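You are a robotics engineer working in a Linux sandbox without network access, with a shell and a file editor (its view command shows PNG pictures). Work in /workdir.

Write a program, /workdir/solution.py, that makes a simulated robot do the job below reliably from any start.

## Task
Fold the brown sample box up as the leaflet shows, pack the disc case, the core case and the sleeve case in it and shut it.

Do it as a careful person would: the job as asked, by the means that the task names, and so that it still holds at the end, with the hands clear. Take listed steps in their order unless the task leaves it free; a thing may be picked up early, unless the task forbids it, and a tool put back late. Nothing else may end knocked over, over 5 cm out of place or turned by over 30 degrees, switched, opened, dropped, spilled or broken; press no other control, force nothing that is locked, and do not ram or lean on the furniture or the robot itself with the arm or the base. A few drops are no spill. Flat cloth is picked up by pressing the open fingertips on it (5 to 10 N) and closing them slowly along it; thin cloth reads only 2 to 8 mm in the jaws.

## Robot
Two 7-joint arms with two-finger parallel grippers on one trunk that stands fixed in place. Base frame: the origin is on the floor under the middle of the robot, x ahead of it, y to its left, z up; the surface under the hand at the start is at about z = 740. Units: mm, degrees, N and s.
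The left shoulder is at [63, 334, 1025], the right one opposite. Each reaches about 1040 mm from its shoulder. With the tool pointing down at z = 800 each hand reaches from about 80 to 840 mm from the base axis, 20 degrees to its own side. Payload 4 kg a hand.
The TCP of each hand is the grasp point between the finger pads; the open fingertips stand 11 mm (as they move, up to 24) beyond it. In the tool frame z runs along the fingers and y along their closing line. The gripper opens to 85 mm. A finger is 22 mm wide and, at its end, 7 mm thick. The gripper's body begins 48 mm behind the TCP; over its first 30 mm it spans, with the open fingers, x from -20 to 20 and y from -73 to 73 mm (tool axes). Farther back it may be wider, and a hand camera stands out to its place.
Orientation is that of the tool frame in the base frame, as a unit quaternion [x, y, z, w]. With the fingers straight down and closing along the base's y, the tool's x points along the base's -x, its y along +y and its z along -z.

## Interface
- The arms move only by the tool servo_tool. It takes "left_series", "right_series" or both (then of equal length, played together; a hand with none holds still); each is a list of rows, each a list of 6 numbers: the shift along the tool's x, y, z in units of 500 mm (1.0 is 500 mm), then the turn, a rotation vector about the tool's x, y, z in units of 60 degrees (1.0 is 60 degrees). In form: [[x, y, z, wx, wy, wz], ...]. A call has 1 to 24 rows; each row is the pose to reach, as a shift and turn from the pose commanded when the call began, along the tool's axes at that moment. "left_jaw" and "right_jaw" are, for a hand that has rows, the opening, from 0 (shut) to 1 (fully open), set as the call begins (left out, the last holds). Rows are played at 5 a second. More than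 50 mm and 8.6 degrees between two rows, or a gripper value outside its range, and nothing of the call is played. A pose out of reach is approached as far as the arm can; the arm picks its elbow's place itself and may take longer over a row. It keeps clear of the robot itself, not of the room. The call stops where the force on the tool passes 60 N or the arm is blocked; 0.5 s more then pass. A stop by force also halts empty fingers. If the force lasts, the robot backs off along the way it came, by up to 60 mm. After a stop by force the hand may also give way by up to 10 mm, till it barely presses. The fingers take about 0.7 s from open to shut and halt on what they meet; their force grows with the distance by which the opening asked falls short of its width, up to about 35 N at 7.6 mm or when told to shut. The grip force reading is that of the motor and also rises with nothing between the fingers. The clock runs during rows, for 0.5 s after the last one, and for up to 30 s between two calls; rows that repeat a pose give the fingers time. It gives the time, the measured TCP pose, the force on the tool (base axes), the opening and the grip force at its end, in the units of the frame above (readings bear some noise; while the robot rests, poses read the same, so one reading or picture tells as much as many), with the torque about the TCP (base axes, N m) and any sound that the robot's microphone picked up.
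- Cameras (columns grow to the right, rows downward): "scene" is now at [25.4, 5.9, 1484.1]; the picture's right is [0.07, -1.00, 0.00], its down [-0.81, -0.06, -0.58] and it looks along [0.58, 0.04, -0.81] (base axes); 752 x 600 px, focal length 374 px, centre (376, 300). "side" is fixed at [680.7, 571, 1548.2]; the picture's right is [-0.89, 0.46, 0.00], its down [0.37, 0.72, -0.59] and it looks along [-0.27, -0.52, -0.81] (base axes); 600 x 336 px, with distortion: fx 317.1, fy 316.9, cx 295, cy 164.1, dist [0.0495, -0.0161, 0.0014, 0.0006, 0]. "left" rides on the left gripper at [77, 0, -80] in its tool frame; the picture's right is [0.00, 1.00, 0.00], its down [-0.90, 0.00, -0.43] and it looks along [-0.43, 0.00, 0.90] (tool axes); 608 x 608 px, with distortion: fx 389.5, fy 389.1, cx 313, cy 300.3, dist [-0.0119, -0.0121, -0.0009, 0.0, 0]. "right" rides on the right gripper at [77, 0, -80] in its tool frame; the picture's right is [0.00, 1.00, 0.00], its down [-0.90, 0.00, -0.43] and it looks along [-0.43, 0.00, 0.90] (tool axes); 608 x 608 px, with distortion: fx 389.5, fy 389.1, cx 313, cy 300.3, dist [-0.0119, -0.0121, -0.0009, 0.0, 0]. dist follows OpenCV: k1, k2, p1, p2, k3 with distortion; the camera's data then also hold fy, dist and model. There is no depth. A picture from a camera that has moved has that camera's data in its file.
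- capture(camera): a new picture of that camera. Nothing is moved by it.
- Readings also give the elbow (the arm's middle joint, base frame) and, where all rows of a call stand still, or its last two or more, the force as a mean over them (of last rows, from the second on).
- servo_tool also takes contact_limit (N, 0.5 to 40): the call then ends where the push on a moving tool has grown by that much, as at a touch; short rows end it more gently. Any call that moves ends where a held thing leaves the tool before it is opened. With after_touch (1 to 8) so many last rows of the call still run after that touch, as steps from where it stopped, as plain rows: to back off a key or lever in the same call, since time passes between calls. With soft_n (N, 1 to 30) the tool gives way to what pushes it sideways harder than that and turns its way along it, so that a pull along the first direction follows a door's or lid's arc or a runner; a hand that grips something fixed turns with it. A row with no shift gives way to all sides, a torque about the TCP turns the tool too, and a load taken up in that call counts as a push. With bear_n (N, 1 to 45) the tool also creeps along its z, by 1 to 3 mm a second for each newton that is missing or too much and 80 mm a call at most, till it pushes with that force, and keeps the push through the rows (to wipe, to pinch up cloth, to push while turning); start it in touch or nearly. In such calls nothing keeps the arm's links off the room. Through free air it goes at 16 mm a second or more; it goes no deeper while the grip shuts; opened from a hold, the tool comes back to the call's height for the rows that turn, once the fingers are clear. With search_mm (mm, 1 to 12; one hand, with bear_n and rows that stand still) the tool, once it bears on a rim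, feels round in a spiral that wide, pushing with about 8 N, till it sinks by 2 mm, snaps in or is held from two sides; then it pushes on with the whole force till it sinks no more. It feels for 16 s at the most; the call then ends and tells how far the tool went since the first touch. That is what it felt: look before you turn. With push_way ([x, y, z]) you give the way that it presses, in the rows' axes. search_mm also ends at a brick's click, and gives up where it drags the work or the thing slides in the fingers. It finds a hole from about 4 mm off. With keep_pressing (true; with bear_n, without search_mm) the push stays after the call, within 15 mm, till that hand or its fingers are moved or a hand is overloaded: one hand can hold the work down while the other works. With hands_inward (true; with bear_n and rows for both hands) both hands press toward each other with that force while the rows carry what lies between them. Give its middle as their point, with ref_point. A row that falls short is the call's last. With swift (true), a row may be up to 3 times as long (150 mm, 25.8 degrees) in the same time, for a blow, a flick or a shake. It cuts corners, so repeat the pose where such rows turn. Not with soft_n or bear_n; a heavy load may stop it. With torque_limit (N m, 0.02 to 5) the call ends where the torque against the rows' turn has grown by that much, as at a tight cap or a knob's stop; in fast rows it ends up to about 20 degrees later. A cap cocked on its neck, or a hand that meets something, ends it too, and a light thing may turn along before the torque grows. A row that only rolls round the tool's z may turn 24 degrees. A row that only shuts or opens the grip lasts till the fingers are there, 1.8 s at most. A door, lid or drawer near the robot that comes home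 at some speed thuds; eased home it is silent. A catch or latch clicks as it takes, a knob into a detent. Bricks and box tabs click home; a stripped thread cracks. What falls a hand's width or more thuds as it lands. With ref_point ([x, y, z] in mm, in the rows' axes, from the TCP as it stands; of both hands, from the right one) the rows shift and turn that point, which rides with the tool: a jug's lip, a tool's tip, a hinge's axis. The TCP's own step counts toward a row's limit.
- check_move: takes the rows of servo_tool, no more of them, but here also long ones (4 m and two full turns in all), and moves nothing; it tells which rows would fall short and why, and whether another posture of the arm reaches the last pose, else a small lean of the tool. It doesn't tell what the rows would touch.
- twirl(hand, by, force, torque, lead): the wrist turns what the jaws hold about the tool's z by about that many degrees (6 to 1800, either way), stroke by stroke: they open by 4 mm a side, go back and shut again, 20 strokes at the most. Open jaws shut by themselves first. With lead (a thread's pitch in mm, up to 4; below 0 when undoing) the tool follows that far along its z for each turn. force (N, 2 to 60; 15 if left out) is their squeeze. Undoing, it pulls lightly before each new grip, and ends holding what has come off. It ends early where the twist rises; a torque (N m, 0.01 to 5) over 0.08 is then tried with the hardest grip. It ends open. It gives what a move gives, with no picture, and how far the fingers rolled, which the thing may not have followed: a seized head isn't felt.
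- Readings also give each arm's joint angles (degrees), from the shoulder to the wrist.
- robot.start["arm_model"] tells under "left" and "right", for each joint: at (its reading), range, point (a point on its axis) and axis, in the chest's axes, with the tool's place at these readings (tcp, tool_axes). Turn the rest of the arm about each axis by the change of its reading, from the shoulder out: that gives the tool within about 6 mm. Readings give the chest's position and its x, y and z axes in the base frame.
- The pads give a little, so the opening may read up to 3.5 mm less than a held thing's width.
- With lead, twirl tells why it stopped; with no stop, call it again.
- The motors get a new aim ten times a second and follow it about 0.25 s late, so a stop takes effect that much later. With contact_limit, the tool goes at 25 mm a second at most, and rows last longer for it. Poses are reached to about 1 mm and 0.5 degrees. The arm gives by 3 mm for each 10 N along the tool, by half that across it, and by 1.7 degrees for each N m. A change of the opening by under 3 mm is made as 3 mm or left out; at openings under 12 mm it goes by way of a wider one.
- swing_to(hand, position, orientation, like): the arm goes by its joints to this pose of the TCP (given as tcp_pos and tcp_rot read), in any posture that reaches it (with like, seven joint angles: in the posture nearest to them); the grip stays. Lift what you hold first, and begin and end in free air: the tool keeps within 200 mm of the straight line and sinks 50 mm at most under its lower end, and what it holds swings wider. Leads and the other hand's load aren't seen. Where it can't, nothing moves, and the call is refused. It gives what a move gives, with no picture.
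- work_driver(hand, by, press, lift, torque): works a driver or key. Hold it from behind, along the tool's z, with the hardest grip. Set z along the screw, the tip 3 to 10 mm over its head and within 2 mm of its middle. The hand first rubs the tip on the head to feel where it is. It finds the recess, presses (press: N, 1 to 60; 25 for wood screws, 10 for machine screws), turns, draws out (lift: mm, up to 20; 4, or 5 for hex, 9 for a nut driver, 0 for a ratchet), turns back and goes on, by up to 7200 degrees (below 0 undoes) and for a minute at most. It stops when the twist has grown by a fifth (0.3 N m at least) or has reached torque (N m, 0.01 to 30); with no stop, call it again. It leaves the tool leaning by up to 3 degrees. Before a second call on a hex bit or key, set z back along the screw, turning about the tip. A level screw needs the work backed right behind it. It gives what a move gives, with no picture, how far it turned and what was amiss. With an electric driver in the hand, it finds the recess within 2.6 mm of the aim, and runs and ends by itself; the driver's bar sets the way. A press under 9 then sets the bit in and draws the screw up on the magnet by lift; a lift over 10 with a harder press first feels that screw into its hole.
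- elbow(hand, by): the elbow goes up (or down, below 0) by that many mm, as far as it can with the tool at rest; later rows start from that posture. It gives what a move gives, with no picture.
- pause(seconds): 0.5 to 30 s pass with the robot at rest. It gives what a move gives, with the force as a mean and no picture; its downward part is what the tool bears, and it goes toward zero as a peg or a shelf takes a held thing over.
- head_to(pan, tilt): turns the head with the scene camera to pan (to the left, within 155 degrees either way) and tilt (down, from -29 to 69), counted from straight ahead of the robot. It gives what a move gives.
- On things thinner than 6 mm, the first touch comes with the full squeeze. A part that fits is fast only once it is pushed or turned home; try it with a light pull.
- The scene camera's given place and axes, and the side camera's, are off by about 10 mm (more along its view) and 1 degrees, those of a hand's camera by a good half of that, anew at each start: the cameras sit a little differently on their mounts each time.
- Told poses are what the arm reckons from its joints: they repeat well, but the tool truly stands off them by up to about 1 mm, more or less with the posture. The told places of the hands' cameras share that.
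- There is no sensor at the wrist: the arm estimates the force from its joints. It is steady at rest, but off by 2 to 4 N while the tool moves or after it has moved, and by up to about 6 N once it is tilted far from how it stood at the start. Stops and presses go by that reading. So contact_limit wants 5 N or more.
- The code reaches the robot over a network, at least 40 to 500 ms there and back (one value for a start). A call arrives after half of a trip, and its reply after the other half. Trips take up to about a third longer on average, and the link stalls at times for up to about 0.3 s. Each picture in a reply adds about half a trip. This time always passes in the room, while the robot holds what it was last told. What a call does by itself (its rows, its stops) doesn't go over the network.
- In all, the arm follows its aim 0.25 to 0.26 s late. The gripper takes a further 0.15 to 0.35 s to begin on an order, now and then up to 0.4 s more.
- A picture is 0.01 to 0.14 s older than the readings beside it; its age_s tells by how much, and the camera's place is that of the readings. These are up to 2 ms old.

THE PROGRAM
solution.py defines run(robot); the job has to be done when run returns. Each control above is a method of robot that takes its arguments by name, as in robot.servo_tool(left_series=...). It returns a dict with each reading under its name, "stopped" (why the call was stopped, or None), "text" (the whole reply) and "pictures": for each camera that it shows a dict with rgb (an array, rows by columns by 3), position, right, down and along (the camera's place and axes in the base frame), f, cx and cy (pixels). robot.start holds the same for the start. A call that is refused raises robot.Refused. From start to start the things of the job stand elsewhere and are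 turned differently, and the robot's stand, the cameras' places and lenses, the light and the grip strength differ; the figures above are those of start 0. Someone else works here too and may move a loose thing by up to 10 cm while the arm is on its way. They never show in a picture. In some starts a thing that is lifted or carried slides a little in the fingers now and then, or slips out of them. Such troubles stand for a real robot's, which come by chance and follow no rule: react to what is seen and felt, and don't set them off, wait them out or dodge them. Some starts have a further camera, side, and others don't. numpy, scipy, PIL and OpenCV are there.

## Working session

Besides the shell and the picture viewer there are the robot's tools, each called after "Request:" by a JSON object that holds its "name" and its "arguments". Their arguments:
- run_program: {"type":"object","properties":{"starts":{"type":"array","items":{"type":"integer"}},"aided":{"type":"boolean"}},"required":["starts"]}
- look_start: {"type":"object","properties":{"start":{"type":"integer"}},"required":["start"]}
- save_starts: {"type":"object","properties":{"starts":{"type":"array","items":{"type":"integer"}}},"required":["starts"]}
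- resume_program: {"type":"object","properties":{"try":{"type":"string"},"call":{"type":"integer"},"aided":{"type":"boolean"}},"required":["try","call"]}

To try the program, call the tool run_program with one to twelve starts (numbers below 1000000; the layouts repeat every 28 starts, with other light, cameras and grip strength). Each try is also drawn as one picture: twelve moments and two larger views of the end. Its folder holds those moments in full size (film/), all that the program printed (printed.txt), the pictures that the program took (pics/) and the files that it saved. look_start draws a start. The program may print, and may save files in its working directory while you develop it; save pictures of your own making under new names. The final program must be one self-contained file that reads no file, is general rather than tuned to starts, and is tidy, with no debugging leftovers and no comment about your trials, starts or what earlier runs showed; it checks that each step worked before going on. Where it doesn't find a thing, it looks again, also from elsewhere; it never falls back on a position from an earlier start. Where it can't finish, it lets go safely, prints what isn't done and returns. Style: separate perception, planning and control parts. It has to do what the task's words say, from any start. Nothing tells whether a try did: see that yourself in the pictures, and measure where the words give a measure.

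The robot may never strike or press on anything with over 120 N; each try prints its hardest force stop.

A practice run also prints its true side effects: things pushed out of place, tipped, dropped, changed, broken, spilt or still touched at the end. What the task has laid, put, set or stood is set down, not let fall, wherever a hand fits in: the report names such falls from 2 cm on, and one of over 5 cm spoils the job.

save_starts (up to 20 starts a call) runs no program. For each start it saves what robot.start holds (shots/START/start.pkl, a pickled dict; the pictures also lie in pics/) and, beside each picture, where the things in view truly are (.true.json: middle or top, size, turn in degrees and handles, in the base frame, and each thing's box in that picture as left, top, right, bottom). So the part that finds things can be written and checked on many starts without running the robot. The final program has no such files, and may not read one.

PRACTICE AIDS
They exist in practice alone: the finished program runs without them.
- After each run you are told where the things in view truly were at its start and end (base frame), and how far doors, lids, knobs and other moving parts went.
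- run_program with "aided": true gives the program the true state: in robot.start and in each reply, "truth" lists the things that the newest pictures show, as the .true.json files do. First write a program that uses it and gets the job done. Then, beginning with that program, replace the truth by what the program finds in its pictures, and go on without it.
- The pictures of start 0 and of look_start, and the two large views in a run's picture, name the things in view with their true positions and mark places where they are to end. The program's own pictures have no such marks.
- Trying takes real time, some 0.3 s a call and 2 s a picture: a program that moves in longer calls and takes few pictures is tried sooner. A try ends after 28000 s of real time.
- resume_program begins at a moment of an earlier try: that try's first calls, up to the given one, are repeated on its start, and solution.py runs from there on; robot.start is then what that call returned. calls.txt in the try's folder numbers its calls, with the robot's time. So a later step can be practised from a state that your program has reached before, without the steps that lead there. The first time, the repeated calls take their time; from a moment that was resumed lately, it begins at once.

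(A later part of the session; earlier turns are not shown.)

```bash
        stroke, hold = self.planner.ear_fold(box, ears)
        hand, camera = stroke.hand, stroke.detail
        self.approach(box, stroke, ear_finger(box, ears[0], -45, camera, 65), hold)
        self.press(other(hand), hold, 25 * Z)
        for ear in ears:
            self.hands.go(hand, ear_finger(box, ear, -45, camera, 65))
            self.hands.go(hand, [ear_finger(box, ear, a, camera) for a in span(-45, 135, 15)], step=11, rest=2)
            self.hands.go(hand, [ear_finger(box, ear, a, camera) for a in span(115, 40, 20)]
                          + [ear_finger(box, ear, 40, camera, 65)], step=20)
        self.leave(other(hand), hold)

    def close_front(self, box):
        """Raises the front wall, lays the inner wall over the ears and presses its tabs into the slots."""
        stroke, hold = self.planner.front_fold(box)
        hands, angle = self.hands, box.angles["front wall"]
        if angle > 78:
            self.approach(box, stroke, straddle(box, -7, 60), hold, STRADDLE)
            self.press("right", hold, 22 * Z)
            hands.go("left", straddle(box, -7, 16), step=8)
        else:
            self.approach(box, stroke, raised(inner_wall_pinch(box, 0), 35) if angle < 28 else rolling_over(box)[0], hold, 36)
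            self.press("right", hold, 25 * Z)
            if angle < 28:
                self._raise_front(box, max(angle, 0))
            hands.go("left", rolling_over(box)[:4], STRADDLE, step=12)
            hands.go("left", rolling_over(box)[4:], step=4, rest=1)
        hands.go("left", straddle(box, -CARD / 2, 9, 0, 10), 0, step=4, rest=4)
        hands.go("left", straddle(box, -CARD / 2, 9, 0, 14), 14, step=4, rest=2)
        self.leave("right", hold)
        self._seat_tabs(box)

    def _raise_front(self, box, angle):
        hands = self.hands
        hands.go("left", inner_wall_pinch(box, angle), step=12)
        hands.grip("left", 0)
        hands.go("left", [inner_wall_pinch(box, a) for a in span(angle, 80, 10)], step=6, rest=5)
        hands.go("left", [inner_wall_pinch(box, a) for a in (65, 50)], step=10)
        hands.grip("left", 38)
        hands.go("left", backed(hands.aim["left"], 35))

    def _seat_tabs(self, box):
        """With the left hand loosely round the double wall, the right one presses it down while the jaws close."""
        hands, top = self.hands, self.planner.wall_press(box)
        hands.travel({"right": backed(top, 110)}, clear_height(box) + 60)
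        hands.go("right", [backed(top, 20), raised(top, 6)], step=30)
        self.press("right", top, 32 * Z)
        hands.go("left", straddle(box, -CARD / 2, 9, 0, 12), 11, step=4, rest=3)
        hands.go("left", straddle(box, -CARD / 2, 9, 0, 10), 0, step=4, rest=3)
        hands.go("right", [top, raised(top, 25), backed(raised(top, 25), 80)], step=15)
        hands.go("left", straddle(box, -CARD / 2, 11, 0, 9), 45, rest=4)
        hands.go("left", straddle(box, -CARD / 2, 75, 0, 9), step=20)

    def raise_back(self, box):
        """Breaks the back wall's crease by lifting the lid by a wing, then stands wall and lid up from behind."""
        stroke, hold = self.planner.back_fold(box)
        hands, angle, lid = self.hands, box.angles["back wall"], box.angles["lid"]
        if angle < 15:
            def pinch(a):
                return wing_pinch(box, *stroke.detail, a)

            self.approach(box, stroke, backed(pinch(angle), 45), hold, stroke.opening)
            self.press("left", hold, 22 * Z)
            hands.go("right", pinch(angle), step=12)
            hands.grip("right", 0)
            hands.go("right", [pinch(a) for a in span(angle, BACK_SWING, 5)], step=10, rest=5)
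            hands.go("right", [pinch(a) for a in span(BACK_SWING, 26, 5)], step=10)
            hands.grip("right", stroke.opening)
            hands.go("right", backed(pinch(26), 50))
        else:
            self.approach(box, stroke, shifted(lid_push(box, angle, lid), 30 * box.frame[:3, 1]), hold, LID_SPREAD)
            self.press("left", hold, 22 * Z)
            hands.go("right", [lid_push(box, a, lid) for a in span(angle, 90, 6)], step=10)
            hands.pause(3)
            hands.go("right", [lid_push(box, a, lid) for a in span(85, 40, 6)], step=15)
            hands.go("right", shifted(hands.aim["right"], 30 * box.frame[:3, 1]))
        self.leave("left", hold)

    def close_lid(self, box):
        """Brings the lid forward, tucks its flap in behind the front wall and presses it level."""
        hands, back, lid = self.hands, box.angles["back wall"], box.angles["lid"]
        ahead = -box.frame[:3, 1]
        hold = box.frame @ tip_at([0, -54, 46], attitude(270, 30, 270), 0, (-TIP_HALF_WIDTH, 0))
        hands.travel({"left": raised(hold, 20), "right": shifted(lid_push(box, back, lid), -30 * ahead)},
                     clear_height(box), {"left": 0, "right": LID_SPREAD})
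        self.press("left", hold, 20 * Z)
        hands.go("right", [lid_push(box, a, lid) for a in span(back, 90, 6)]
                 + [lid_push(box, 90, a) for a in span(lid, 35, 5)], step=10)
        self._gently({"right": [lid_push(box, 90, a) for a in (40, 45, 50, 55)] + [lid_clamp(box, 58)]})
        hands.go("left", [hold, raised(hold, 5), shifted(hold, 45 * ahead + 12 * Z),
                          shifted(flap_finger(box, 64, 30), 35 * ahead)], step=12)
        self._gently({"right": lid_clamp(box, 64)})
        hands.go("left", [flap_finger(box, 64, a) for a in span(30, 70, 10)], step=8)
        hands.go("left", [flap_finger(box, 64, a) for a in span(80, 112, 8)], step=4, rest=1)
        tuck = ((70, 114, 23), (76, 114, 21), (80, 110, 14))
        self._gently({"left": [flap_finger(box, *t) for t in tuck], "right": [lid_clamp(box, t[0]) for t in tuck]})
        hands.go("left", shifted(hands.aim["left"], 60 * ahead + 25 * Z), step=10)
        self.level_lid(box, 0)

    def level_lid(self, box, extra):
        hands = self.hands
        self._gently({"right": [lid_clamp(box, a) for a in span(84, 94 + extra, 4)]})
        hands.pause(8)
        hands.go("right", shifted(hands.aim["right"], 25 * Z + 10 * box.frame[:3, 1]), step=4)

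    def _gently(self, paths):
        if not self.hands.move(paths, step=4, rest=1, guard=15):
            raise Mishap("the lid caught on something")


# =============================================================================
# The job
# =============================================================================

TABLE_LEVEL = 740.0
SIDE_RECIPE = Recipe(push=20, angle=149, dwell=12)
INNER_WALL_RECIPE = Recipe(push=23, angle=141, dwell=2)
WING_RECIPE = Recipe(push=20, angle=177, dwell=2)
FLAP_RECIPE = Recipe(push=30, angle=95, dwell=0)
SIDE_HOLDS = {"right side": (-45, 0), "left side": (45, 0)}
WING_HOLDS = {"right wing": (-40, 170), "left wing": (40, 170)}
FRONT_LATCHED = {"front wall": 89, "wall top": 81, "inner wall": 99}


class Unfinished(Exception):
    """A step could not be done."""


class Job:
    """Does the steps in order, looking after each one and repeating it until it has worked."""

    def __init__(self, robot):
        self.robot, self.hands, self.eyes = robot, Hands(robot), Eyes(robot)
        self.box = self.table = self.planner = self.folder = self.goal = None
        self.cases, self.views = {}, []

    def steps(self):
        return [("finding the blank and the cases", self.survey),
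                ("raising the sides", self.raise_sides),
                ("folding the ears in", self.fold_ears),
                ("closing the front wall", self.close_front),
                ("creasing the wings and the flap", self.crease_lid),
                ("raising the back wall", self.raise_back),
                *((f"packing the {name} case", functools.partial(self.pack, name)) for name in CASES),
                ("shutting the lid", self.shut)]

    def until(self, done, action, creases=(), tries=4):
        """Repeats the action, measuring these creases after it, until done says so."""
        trouble = "it did not hold"
        for _ in range(tries):
            if done():
                return
            try:
                action()
            except Mishap as mishap:
                trouble = str(mishap)
                self.let_go()
            self.look(creases)
        if not done():
            raise Unfinished(trouble)

    def let_go(self):
        """Opens fingers that pinch something and backs both hands off."""
        hands = self.hands
        for hand in HANDS:
            try:
                if hands.opening(hand) > hands.jaw[hand] + 1:
                    hands.grip(hand, hands.opening(hand) + 20)
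                here = hands.pose(hand)
                hands.go(hand, [here, raised(backed(here, 15), 15)], step=10)
            except Mishap:
                continue

    # ----- Looking -----

    def survey(self):
        """Finds the blank, calibrates the cameras on it, and maps the table and the cases."""
        for pan, tilt in ((0, 56), (12, 62), (-12, 50)):
            self.hands.travel(ASIDE, ASIDE["left"][2, 3], dict.fromkeys(HANDS, 0))
            self.robot.head_to(pan=pan, tilt=tilt)
            self.eyes.mounts = {}
            scene = self.eyes.view("scene")
            rough = refine_box([scene], search_box([scene], Box(flat_pose(450, 0, TABLE_LEVEL, 0))), [], (4, 1.5))
            views = {hand: [] for hand in HANDS}
            for poses in calibration_poses(rough):
                self.hands.travel(poses, 0)
                for hand in HANDS:
                    views[hand].append(self.eyes.view(hand))
            self.views = [views[hand][-1] for hand in HANDS]
            self.eyes.mounts, self.box = calibrate(views, search_box(self.views, rough))
            correction = self.box.frame @ inv(rough.frame)
            unmoved = norm(self.box.middle() - rough.middle()) < 60 and abs(yaw_of(correction)) < 5
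            if unmoved and min(agreement(views[hand], self.box) for hand in HANDS) > 0.7:
                break
        else:
            raise Unfinished("the blank was not found")
        scene.pose = correction @ scene.told
        self.eyes.mounts["scene"] = inv(scene.told) @ scene.pose
        self.table = Table(scene, self.box.frame[2, 3], [self.box])
        self.note_cases([scene], 4)
        self.table = Table(scene, self.table.level, [self.box, *self.cases.values()])
        self.planner = Planner(self.hands.arms, self.table)
        self.folder = Folder(self.hands, self.planner)
        self.goal = self.planner.work_place()
        self.note_cases(self.views)
        for name in CASES:
            if name not in self.cases:
                self.search_case(name)

    def look(self, creases=()):
        """Measures the box's pose and these creases with both hand cameras, and notes the cases in view."""
        guess = self.box
        for _ in range(3):
            self.hands.travel(watch_poses(guess), clear_height(guess), dict.fromkeys(HANDS, 0))
            self.views = [self.eyes.view(hand) for hand in HANDS]
            box = measure_box(self.views, guess, creases)
            if box is None:
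                guess = search_box(self.views + [self.eyes.view("scene")], guess)
                creases = [name for name in PANELS if name in creases or guess.angles[name]]
            else:
                self.box = box
                return self.note_cases(self.views)
        raise Unfinished("the box was lost from sight")

    def level_at(self, point):
        x, y, _ = apply(inv(self.box.frame), point)
        return self.table.level + CARD * (abs(x) < 100 and abs(y) < 60)

    def sight(self, views, name):
        """The case as the best of the views shows it, and its misfit."""
        known = self.cases.get(name)
        level = self.level_at(known.middle()) if known else self.table.level
        return min((find_case(view, name, level) for view in views), key=lambda fit: fit[1])

    def note_cases(self, views, tolerance=1.5):
        for name in CASES:
            case, misfit = self.sight(views, name)
            if misfit < tolerance:
                self.cases[name] = case

    def search_case(self, name):
        """Looks for a case with the head camera, then with the hand cameras along the table."""
        for x, y in ((None, None), (430, 170), (360, 400), (580, 380)):
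            poses = ASIDE if x is None else {
                hand: pose([x, y * own_side(hand), self.table.level + 300], attitude(0)) for hand in HANDS}
            self.hands.travel(poses, clear_height(self.box), dict.fromkeys(HANDS, 0))
            case, misfit = self.sight([self.eyes.view(camera) for camera in (["scene"] if x is None else HANDS)], name)
            if misfit < 5:
                self.cases[name] = case
                return
        raise Unfinished(f"the {name} case was not found")

    # ----- Folding -----

    def angle(self, crease):
        return self.box.angles[crease]

    def expect(self, angles):
        self.box = self.box.folded(angles)

    def fold(self, holds, recipe, least, rest):
        """Folds one of the panels in holds till it stays at the least angle; rest is where it tends to."""
        def action():
            self.clear_work_zone()
            started = max(holds, key=self.angle)
            choice = {started: holds[started]} if self.angle(started) > 8 else holds
            self.expect({self.folder.fold_panel(self.box, choice, recipe): rest})

        self.until(lambda: max(map(self.angle, holds)) >= least, action, list(holds), 5)

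    def raise_sides(self):
        """Raises the side that is easier to get at, slides the blank by it to the work place, and raises the other."""
        def in_place():
            error = inv(self.goal) @ self.box.frame
            return norm(error[:2, 3]) < 10 and abs(yaw_of(error)) < 4

        def slide():
            self.clear_work_zone()
            self.folder.slide(self.box, self.goal)
            self.box = self.box.at(self.goal)

        self.fold(SIDE_HOLDS, SIDE_RECIPE, 65, 85)
        self.until(in_place, slide, list(SIDE_HOLDS))
        for name, spot in SIDE_HOLDS.items():
            self.fold({name: spot}, SIDE_RECIPE, 77, 85)

    def fold_ears(self):
        for end in ("front", "back"):
            ears = [f"right {end} ear", f"left {end} ear"]

            def open_ears():
                return [ear for ear in ears if self.angle(ear) < 60]

            def action():
                self.clear_work_zone()
                self.folder.fold_ears(self.box, open_ears())
                self.expect(dict.fromkeys(ears, 82))

            self.until(lambda: not open_ears(), action, ears + list(SIDE_HOLDS))

    def close_front(self):
        def action():
            self.folder.close_front(self.box)
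            self.expect(FRONT_LATCHED)

        self.fold({"inner wall": (0, 20)}, INNER_WALL_RECIPE, 55, 78)
        self.hands.clicks = 0
        self.until(lambda: self.hands.clicks > 0 and self.angle("front wall") > 82, action, ["front wall", "inner wall"])

    def crease_lid(self):
        for name, spot in WING_HOLDS.items():
            self.fold({name: spot}, WING_RECIPE, 88, 96)
        self.fold({"flap": (0, 125)}, FLAP_RECIPE, 35, 51)

    def raise_back(self):
        def action():
            self.folder.raise_back(self.box)
            self.expect({"back wall": 24 if self.angle("back wall") < 15 else 52})

        self.until(lambda: self.angle("back wall") > 42, action, ["back wall", "lid"], 5)

    def shut(self):
        def action():
            self.folder.close_lid(self.box)
            self.expect({"back wall": 88, "lid": 91, "flap": 89})

        self.until(lambda: self.angle("back wall") > 80 and self.angle("lid") > 84, action, ["back wall", "lid", "flap"])

    # ----- Handling the cases -----

    def neighbours(self, name):
        """Points on what the fingers must keep clear of when they grip this case."""
        things = [self.box] + [case for n, case in self.cases.items() if n != name]
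        points = np.vstack([surface_points(thing) for thing in things])
        return points[points[:, 2] > self.table.level + 8]

    def packing_grip(self, name):
        return self.planner.grips(self.cases[name], self.neighbours(name), axes=(1,), leans=(0,))[0]

    def clear_work_zone(self):
        """Moves the cases that lie in the way, or where they are hard to pick up, to free places."""
        def in_the_way(name):
            zone = self.planner.work_zone(self.box, self.goal)
            return TABLE_GRID.read(zone, self.cases[name].solids()[0]).min() < 4

        for name in CASES:
            self.until(lambda: not in_the_way(name), lambda: self.park(name))

    def park(self, name):
        def best_grip():
            return self.planner.grips(self.cases[name], self.neighbours(name))[0]

        grip = self.find_grip(name, best_grip)
        zone = self.planner.work_zone(self.box, self.goal)
        place = self.planner.parking(self.cases[name], grip, zone, [c for n, c in self.cases.items() if n != name])
        if place is None:
            raise Unfinished(f"there is no room for the {name} case")
        self.carry(name, grip, place)

    def is_packed(self, name):
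        case = self.cases[name]
        x, y, _ = apply(inv(self.box.frame), case.middle()) - [*PACKED_AT[name], 0]
        askew = wrap(2 * yaw_of(inv(self.box.frame) @ case.frame)) / 2
        return case.lies_flat() and abs(x) < 8 and abs(y) < 8 and abs(askew) < 12

    def pack(self, name):
        def action():
            if self.packing_grip(name).cost > 1.2:
                return self.park(name)
            grip = self.find_grip(name, lambda: self.packing_grip(name))
            places = [self.box.frame @ flat_pose(*PACKED_AT[name], CARD, yaw) for yaw in (0, 180)]
            held = inv(self.cases[name].frame) @ grip.pose
            self.carry(name, grip, min(places, key=lambda place: self.planner.strain(grip.hand, [place @ held])))

        self.until(lambda: self.is_packed(name), action, tries=6)

    def find_grip(self, name, best_grip):
        """Brings a hand over the case, looks at it from there, and returns the grip for where it truly lies."""
        for _ in range(5):
            grip, expected = best_grip(), self.cases[name]
            idle = other(grip.hand)
            self.hands.travel({grip.hand: raised(grip.pose, 115), idle: ASIDE[idle]}, clear_height(self.box),
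                              {grip.hand: grip.width + 16})
            case, misfit = self.sight([self.eyes.view(grip.hand)], name)
            if misfit > 3:
                self.search_case(name)
                continue
            self.cases[name] = case
            fresh = best_grip()
            if norm(case.middle() - expected.middle()) < 30 and fresh.hand == grip.hand:
                return fresh
        raise Mishap(f"the {name} case could not be made out")

    def carry(self, name, grip, place):
        """Picks the case up and sets it down at the place, or back where it was if something is in the way there."""
        hands, hand, case = self.hands, grip.hand, self.cases[name]
        hands.travel({hand: backed(grip.pose, 30)}, grip.pose[2, 3] + 70, {hand: grip.width + 16})
        if not hands.go(hand, grip.pose, guard=8):
            raise Mishap(f"the fingers came down on the {name} case")
        hands.grip(hand, grip.width - 7)
        if abs(hands.opening(hand) + 1.5 - grip.width) > 3.5:
            raise Mishap(f"the {name} case is not between the fingers")
        held = inv(hands.pose(hand)) @ case.frame
        if not self.set_down(name, grip, held, place):
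            self.set_down(name, grip, held, case.frame, anyhow=True)
            raise Mishap(f"something is in the way of the {name} case")

    def set_down(self, name, grip, held, place, anyhow=False):
        """Takes the held case over the place and lowers it till it touches; says whether it was let go there."""
        hands, hand, size = self.hands, grip.hand, self.cases[name].size
        around = self.neighbours(name)
        here = (hands.pose(hand) @ held)[:3, 3]
        lift = height_over(around, here, place[:3, 3], self.table.level) - place[2, 3]
        hover = height_over(around, place[:3, 3], place[:3, 3], self.table.level) - place[2, 3]
        goal = place @ inv(held)
        try:
            hands.travel({hand: raised(goal, hover)}, goal[2, 3] + lift, step=30, carrying=True)
            if hands.opening(hand) < grip.width - 5:
                raise Mishap(f"the {name} case slipped out")
            tool = hands.pose(hand)
            seen = held_case(self.eyes.view(hand), name, Case(tool @ held, size), tool[:3, 1])
            goal = place @ inv(seen.frame) @ tool
            hands.go(hand, raised(goal, hover), carrying=True)
            hands.go(hand, raised(goal, -3), guard=7, carrying=True)
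        finally:
            x, y = hands.pose(hand)[:2, 3]
            self.cases[name] = Case(flat_pose(x, y, place[2, 3], yaw_of(hands.pose(hand) @ held)), size)
        if hands.pose(hand)[2, 3] > goal[2, 3] + 6 and not anyhow:
            return False
        hands.grip(hand, grip.width + 5)
        hands.go(hand, raised(hands.aim[hand], max(hover, 30)), step=15)
        self.cases[name] = Case(place, size)
        return True


def run(robot):
    job = Job(robot)
    steps = job.steps()
    for done, (_, step) in enumerate(steps):
        try:
            step()
        except (Unfinished, Mishap) as trouble:
            job.let_go()
            print(f"Stopped, because {trouble}. Not done: " + "; ".join(what for what, _ in steps[done:]) + ".")
            break
    else:
        print("The box is folded, packed and shut.")
    try:
        job.hands.travel(ASIDE, ASIDE["left"][2, 3] - 100)
    except Mishap as trouble:
        print(f"The hands could not be moved aside: {trouble}")
E
python3 - <<'E'
p='/workdir/src/p3_planning.py'; s=open(p).read()
s=s.replace('''def watch_poses(box):''','''def clear_height(box):
    """A height for the TCP at which the fingers pass over the box and the cases."""
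    return max(box.top(), box.frame[2, 3] + CASE_SIZE[2]) + 60


def height_over(points, start, end, level):
    """A height for a carried case's underside at which it clears the points beside its way."""
    way = cKDTree(np.linspace(start, end, 20)[:, :2])
    return np.max(points[way.query(points[:, :2])[0] < 85, 2], initial=level) + 18


def surface_points(thing):
    """Points on the edges and diagonals of a thing's solids."""
    pairs = [pair for solid in thing.solids() for pair in itertools.combinations(solid[1::2], 2)]
    return np.vstack([np.linspace(a, b, int(norm(b - a) / 8) + 2) for a, b in pairs])


def watch_poses(box):''')
s=s.replace('''        walls = [np.linspace(a, b, 12) for solid in box.solids() for a, b in itertools.combinations(solid[::2], 2)]
        walls = np.vstack(walls + [[box.middle() + 900 * Z]])
''','''        walls = np.vstack([surface_points(box), box.middle() + 900 * Z])
''')
s=s.replace("np.vstack([[900 * Z], *neighbours])","np.vstack([9000 * Z, *neighbours])")
open(p,'w').write(s)
E
cat > dev/tail.py <<'E'


# ---------------- dev harness ----------------
import pickle as _pk, time as _time, traceback as _tb
np.set_printoptions(precision=1, suppress=True, linewidth=200)
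_LOG = open("log.txt", "w")
_AB = {'right side':'RS','left side':'LS','right front ear':'RF','left front ear':'LF','right back ear':'RB','left back ear':'LB','front wall':'FW','wall top':'TOP','inner wall':'IN','back wall':'BW','lid':'LID','flap':'FL','right wing':'RW','left wing':'LW'}
_S = {"truth": {}, "n": 0, "job": None}
def log(*a): print(*a, file=_LOG, flush=True)
def _nm(n): return n.replace('brown sample box', '').strip().replace('lid ', '') or 'box'
class _Robot:
    def __init__(s, r): s._r = r; s.start = r.start; s.Refused = r.Refused
    def __getattr__(s, name):
        f = getattr(s._r, name)
        def call(**k):
            import sys
            fr = sys._getframe(1); st = []
            while fr and len(st) < 6:
                if fr.f_code.co_name not in ('_play', 'move', 'go', 'call', 'w', 'view', '<listcomp>', '_take'): st.append(fr.f_code.co_name)
                fr = fr.f_back
            r = f(**k); _S["n"] += 1
            if name == 'capture':
                for t in r.get('truth', []): _S["truth"][_nm(t['name'])] = t
            elif 'left_tcp_pos' in r:
                extra = [l[:150] for l in r['text'].split('\n') if l and not l.startswith(('time', 'left_', 'right_', 'chest', 'head', 'truth'))]
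                if extra: log('   !', _S["n"], st[:3], ' | '.join(extra))
                _S["last"] = (name, st[:3], [h for h in HANDS if h + '_series' in k])
            return r
        return call
_old_play = Hands._play
def _play(self, rows, jaws, guard):
    n = len(next(iter(rows.values())))
    g = min(cKDTree(apply(rows.get('left', [self.aim['left']] * n)[i], hand_shape(round(self.jaw['left'])))).query(apply(rows.get('right', [self.aim['right']] * n)[i], hand_shape(round(self.jaw['right']))))[0].min() for i in {*range(0, n, 2), n - 1})
    try: return _old_play(self, rows, jaws, guard)
    finally:
        j = _S["job"]; B = inv(j.box.frame) if j.box else np.eye(4)
        if g < 18: log('   ! gap %.0f' % g, _S["n"], _S["last"][1])
        for h in rows:
            M = self.pose(h)
            log('     .', _S["n"], self.reply['time'], '/'.join(_S["last"][1][:2]), h[0], 'tip', apply(B @ M, TIP * Z), 'e', B[:3, :3] @ (M - rows[h][-1])[:3, 3], 'F', (B[:3, :3] @ self.force(h)).round().astype(int), 'o', self.opening(h), 'q', np.round(self.angles(h)).astype(int))
Hands._play = _play
def _state(job, tag):
    T = _S["truth"]; b = job.box; s = '%s n=%d t=%.0f box %s %.1f' % (tag, _S["n"], job.hands.reply['time'], b.frame[:3, 3], yaw_of(b.frame))
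    if 'box' in T: s += ' err %s %.1f' % (b.frame[:2, 3] - T['box']['centre'][:2], wrap(yaw_of(b.frame) - T['box']['yaw'])) + (' tilt %s' % T['box']['tilt'] if T['box']['tilt'] else '')
    s += ' ag%.2f' % agreement(job.views, b)
    for k, a in _AB.items():
        t = T.get(k, {}).get('now')
        if abs(b.angles[k]) > 2 or abs(t or 0) > 2: s += ' %s=%.0f' % (a, b.angles[k]) + ('/%.0f' % t if t is not None else '')
    for n, c in job.cases.items():
        t = T.get(n + ' case'); s += ' %s%s' % (n[0], c.middle()[:2].round().astype(int)) + ('' if c.lies_flat() else 'UP')
        if t and norm(c.middle()[:2] - t['centre'][:2]) > 3: s += 'E%.0f' % norm(c.middle()[:2] - t['centre'][:2])
    log(s)
    _pk.dump(dict(box=job.box.__dict__, cases={k: tuple(v) for k, v in job.cases.items()}, table=job.table.__dict__, goal=job.goal, mounts=job.eyes.mounts, clicks=job.hands.clicks, step=_S.get("step")), open('state%d.pkl' % _S["n"], 'wb')) if SAVE else None
def _wrap(cls, name, after=None, before=None):
    old = getattr(cls, name)
    def w(self, *a, **k):
        if before: before(self, *a, **k)
        try: r = old(self, *a, **k)
        except Mishap as m:
            if not getattr(m, 'seen', 0): log('   MISHAP', _S["n"], name, m); m.seen = 1
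            raise
        if after: after(self, r, *a, **k)
        return r
    setattr(cls, name, w)
_wrap(Job, 'look', lambda j, r, *a: _state(j, 'LOOK'), lambda j, *a: _S["truth"].clear())
_wrap(Job, 'survey', lambda j, r: (log('goal', j.goal[:3, 3], yaw_of(j.goal), {k: np.r_[m[:3, 3], turn_vector(m[:3, :3])] for k, m in j.eyes.mounts.items()}), _state(j, 'SURVEY')))
for _n in ('fold_panel', 'slide', 'fold_ears', 'close_front', 'raise_back', 'close_lid'): _wrap(Folder, _n, None, lambda f, *a, _n=_n: log('  >', _S["n"], _n))
for _n in ('carry', 'find_grip', 'search_case'): _wrap(Job, _n, None, lambda f, *a, _n=_n: log('  >', _S["n"], _n, a[0], *(['%s w%.0f cost %.2f' % (a[1].hand, a[1].width, a[1].cost), a[2][:2, 3]] if _n == 'carry' else [])))
def _plan(p, r, box, options):
    s, h = r; hd, tl = heading_and_tilt((inv(box.frame) @ h)[:3, :3])
    log('    plan', s.hand, s.detail, 'cost %.2f hold cam %.0f lean %.0f way %.0f cost %.2f+%.2f' % (p.cost(s), hd, norm(tl), azimuth_of(tl) - 90, p.cost(Stroke(other(s.hand), [h])), p.beside(s, [h])[0]))
_wrap(Planner, 'with_hold', _plan)
_wrap(Planner, 'slide', lambda p, s, *a: log('    plan', s.hand, 'cost %.2f' % p.cost(s), len(s.poses)))
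_old_held = held_case
def held_case(view, name, case, across):
    c = _old_held(view, name, case, across); D = inv(case.frame) @ c.frame
    log('    held', apply(inv(case.frame), c.middle()) - case.size[2] / 2 * Z, turn_vector(D[:3, :3])); return c
_old_init, _old_steps, _old_run = Job.__init__, Job.steps, run
def _init(self, robot):
    _old_init(self, robot); _S["job"] = self
    if RESUME:
        d = _pk.loads(RESUME); self.box = Box(**d['box']); self.cases = {k: Case(*v) for k, v in d['cases'].items()}
        self.table = Table.__new__(Table); self.table.__dict__ = d['table']; self.goal = d['goal']; self.eyes.mounts = d['mounts']
        self.planner = Planner(self.hands.arms, self.table); self.folder = Folder(self.hands, self.planner); self.hands.clicks = d['clicks']; _S["n"] = RESUME_N
Job.__init__ = _init
Job.steps = lambda self: _old_steps(self)[FIRST:LAST]
def run(robot):
    t0 = _time.time()
    try: _old_run(_Robot(robot))
    except Exception: log(_tb.format_exc()); print(_tb.format_exc()[-600:])
    log('END n=%d t=%.0f real %.0f' % (_S["n"], _S["job"].hands.reply['time'], _time.time() - t0))
E
cat > dev/build.py <<'E'
"usage: build.py final | build.py [first last] [state.pkl] ; EXTRA=file appended"
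import sys,os,glob,re,zlib,base64
src=''.join(open(f).read() for f in sorted(glob.glob('/workdir/src/p*.py')))
a=sys.argv[1:]
if a[:1]!=['final']:
    first,last=(int(a[0]),int(a[1])) if len(a)>1 else (0,99)
    res='None'; n=0
    if len(a)>2:
        res='__import__("zlib").decompress(__import__("base64").b64decode(%r))'%base64.b64encode(zlib.compress(open(a[2],'rb').read())); n=int(re.findall(r'state(\d+)',a[2])[0])
    src+=f'\nFIRST,LAST,RESUME_N,SAVE={first},{last},{n},{os.environ.get("SAVE",1)}\nRESUME={res}\n'+open('/workdir/dev/tail.py').read()
    if os.environ.get('EXTRA'): src+=open(os.environ['EXTRA']).read()
open('/workdir/solution.py','w').write(src); compile(src,'s','exec'); print(src.count('\n'),'lines')
E
cat > dev/lg.sh <<'E'
# lg.sh [n last runs] : summary ; V=1 for all lines
for d in $(ls -d /workdir/runs/* | tail -${1:-1}); do echo "## $d"; cat $d/log.txt | if [ -z "$V" ]; then grep -v '^     \.'; else cat; fi | sed 's/  */ /g; s/\[ /[/g; s/ \]/]/g; s/array//g' | cut -c1-${W:-230}; done
E
chmod +x dev/lg.sh; ls src; python3 dev/build.py 0 2
```

```text
p0_head.py
p1_things.py
p1b_robot.py
p2_perception.py
p3_planning.py
p4_control.py
p5_job.py
1721 lines
```

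```bash
cd /workdir; wc -l src/*
```

```text
   94 src/p0_head.py
  102 src/p1_things.py
   99 src/p1b_robot.py
  325 src/p2_perception.py
  329 src/p3_planning.py
  134 src/p4_control.py
  544 src/p5_job.py
 1627 total
```

Request:
{"name": "run_program", "arguments": {"starts": [21], "aided": true}}

```text
start 21: the program ran to its end; ended at 206 s after 90 calls; force stops 0; side effects: none; picture: runs/035_start21/film.png
truly, at the start (base frame, mm): brown sample box middle [445.0, 47.0, 741.0], turned 173.0 degrees; disc case middle [332.0, 331.0, 750.0], turned -46.0 degrees; brown sample box inside top [445.0, 45.0, 743.0], turned 173.0 degrees; core case middle [461.0, 282.0, 750.0], turned -136.0 degrees; sleeve case middle [422.0, -301.0, 750.0], turned -139.0 degrees; brown sample box left lid wing middle [535.0, -128.0, 741.0], turned to 0.0 degrees (shut 90.0, open 0.0); brown sample box left back ear middle [556.0, -50.0, 741.0], turned to 0.0 degrees (shut 90.0, open 0.0); brown sample box lid middle [425.0, -111.0, 741.0], turned to -0.0 degrees (shut 90.0, open 0.0); brown sample box lid flap middle [415.0, -183.0, 741.0], turned to 0.0 degrees (shut 90.0, open 0.0); brown sample box back wall middle [435.0, -35.0, 741.0], turned to -0.0 degrees (shut 90.0, open 0.0); brown sample box inner wall middle [462.0, 175.0, 741.0], turned to 0.0 degrees (shut 90.0, open 0.0); brown sample box left side middle [566.0, 31.0, 741.0], turned to 0.0 degrees (shut 90.0, open 0.0); brown sample box wall top middle [459.0, 152.0, 741.0], turned to -0.0 degrees (shut 90.0, open 0.0); brown sample box front wall middle [456.0, 128.0, 741.0], turned to -0.0 degrees (shut 90.0, open 0.0); brown sample box left front ear middle [577.0, 114.0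, 741.0], turned to -0.0 degrees (shut 90.0, open 0.0); brown sample box right lid wing middle [313.0, -99.0, 741.0], turned to 0.0 degrees (shut 90.0, open 0.0)
truly, at the end (base frame, mm): brown sample box middle [445.0, 46.0, 741.0], turned 173.0 degrees; disc case middle [332.0, 331.0, 750.0], turned -46.0 degrees; brown sample box inside top [444.0, 45.0, 743.0], turned 173.0 degrees; core case middle [479.0, 301.0, 750.0], turned -136.0 degrees; sleeve case middle [422.0, -301.0, 750.0], turned -139.0 degrees
truly, parts that move: brown sample box left lid wing turns from 90 (shut) to 0 (open) degrees: 0 at the start, 0 to 0 on the way, -0 at the end; brown sample box left back ear turns from 90 (shut) to 0 (open) degrees: 0 at the start, 0 to 0.1 on the way, 0.1 at the end; brown sample box lid turns from 90 (shut) to 0 (open) degrees: -0 at the start, -0 to -0 on the way, -0 at the end; brown sample box lid flap turns from 90 (shut) to 0 (open) degrees: 0 at the start, 0 to 0 on the way, -0 at the end; brown sample box back wall turns from 90 (shut) to 0 (open) degrees: -0 at the start, -0 to 0.1 on the way, 0 at the end; brown sample box inner wall turns from 90 (shut) to 0 (open) degrees: 0 at the start, 0 to 0 on the way, -0 at the end; brown sample box left side turns from 90 (shut) to 0 (open) degrees: 0 at the start, 0 to 0.2 on the way, 0.2 at the end; brown sample box wall top turns from 90 (shut) to 0 (open) degrees: -0 at the start, -0 to -0 on the way, -0 at the end
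Stopped, because the edge slipped off the finger. Not done: raising the sides.
```

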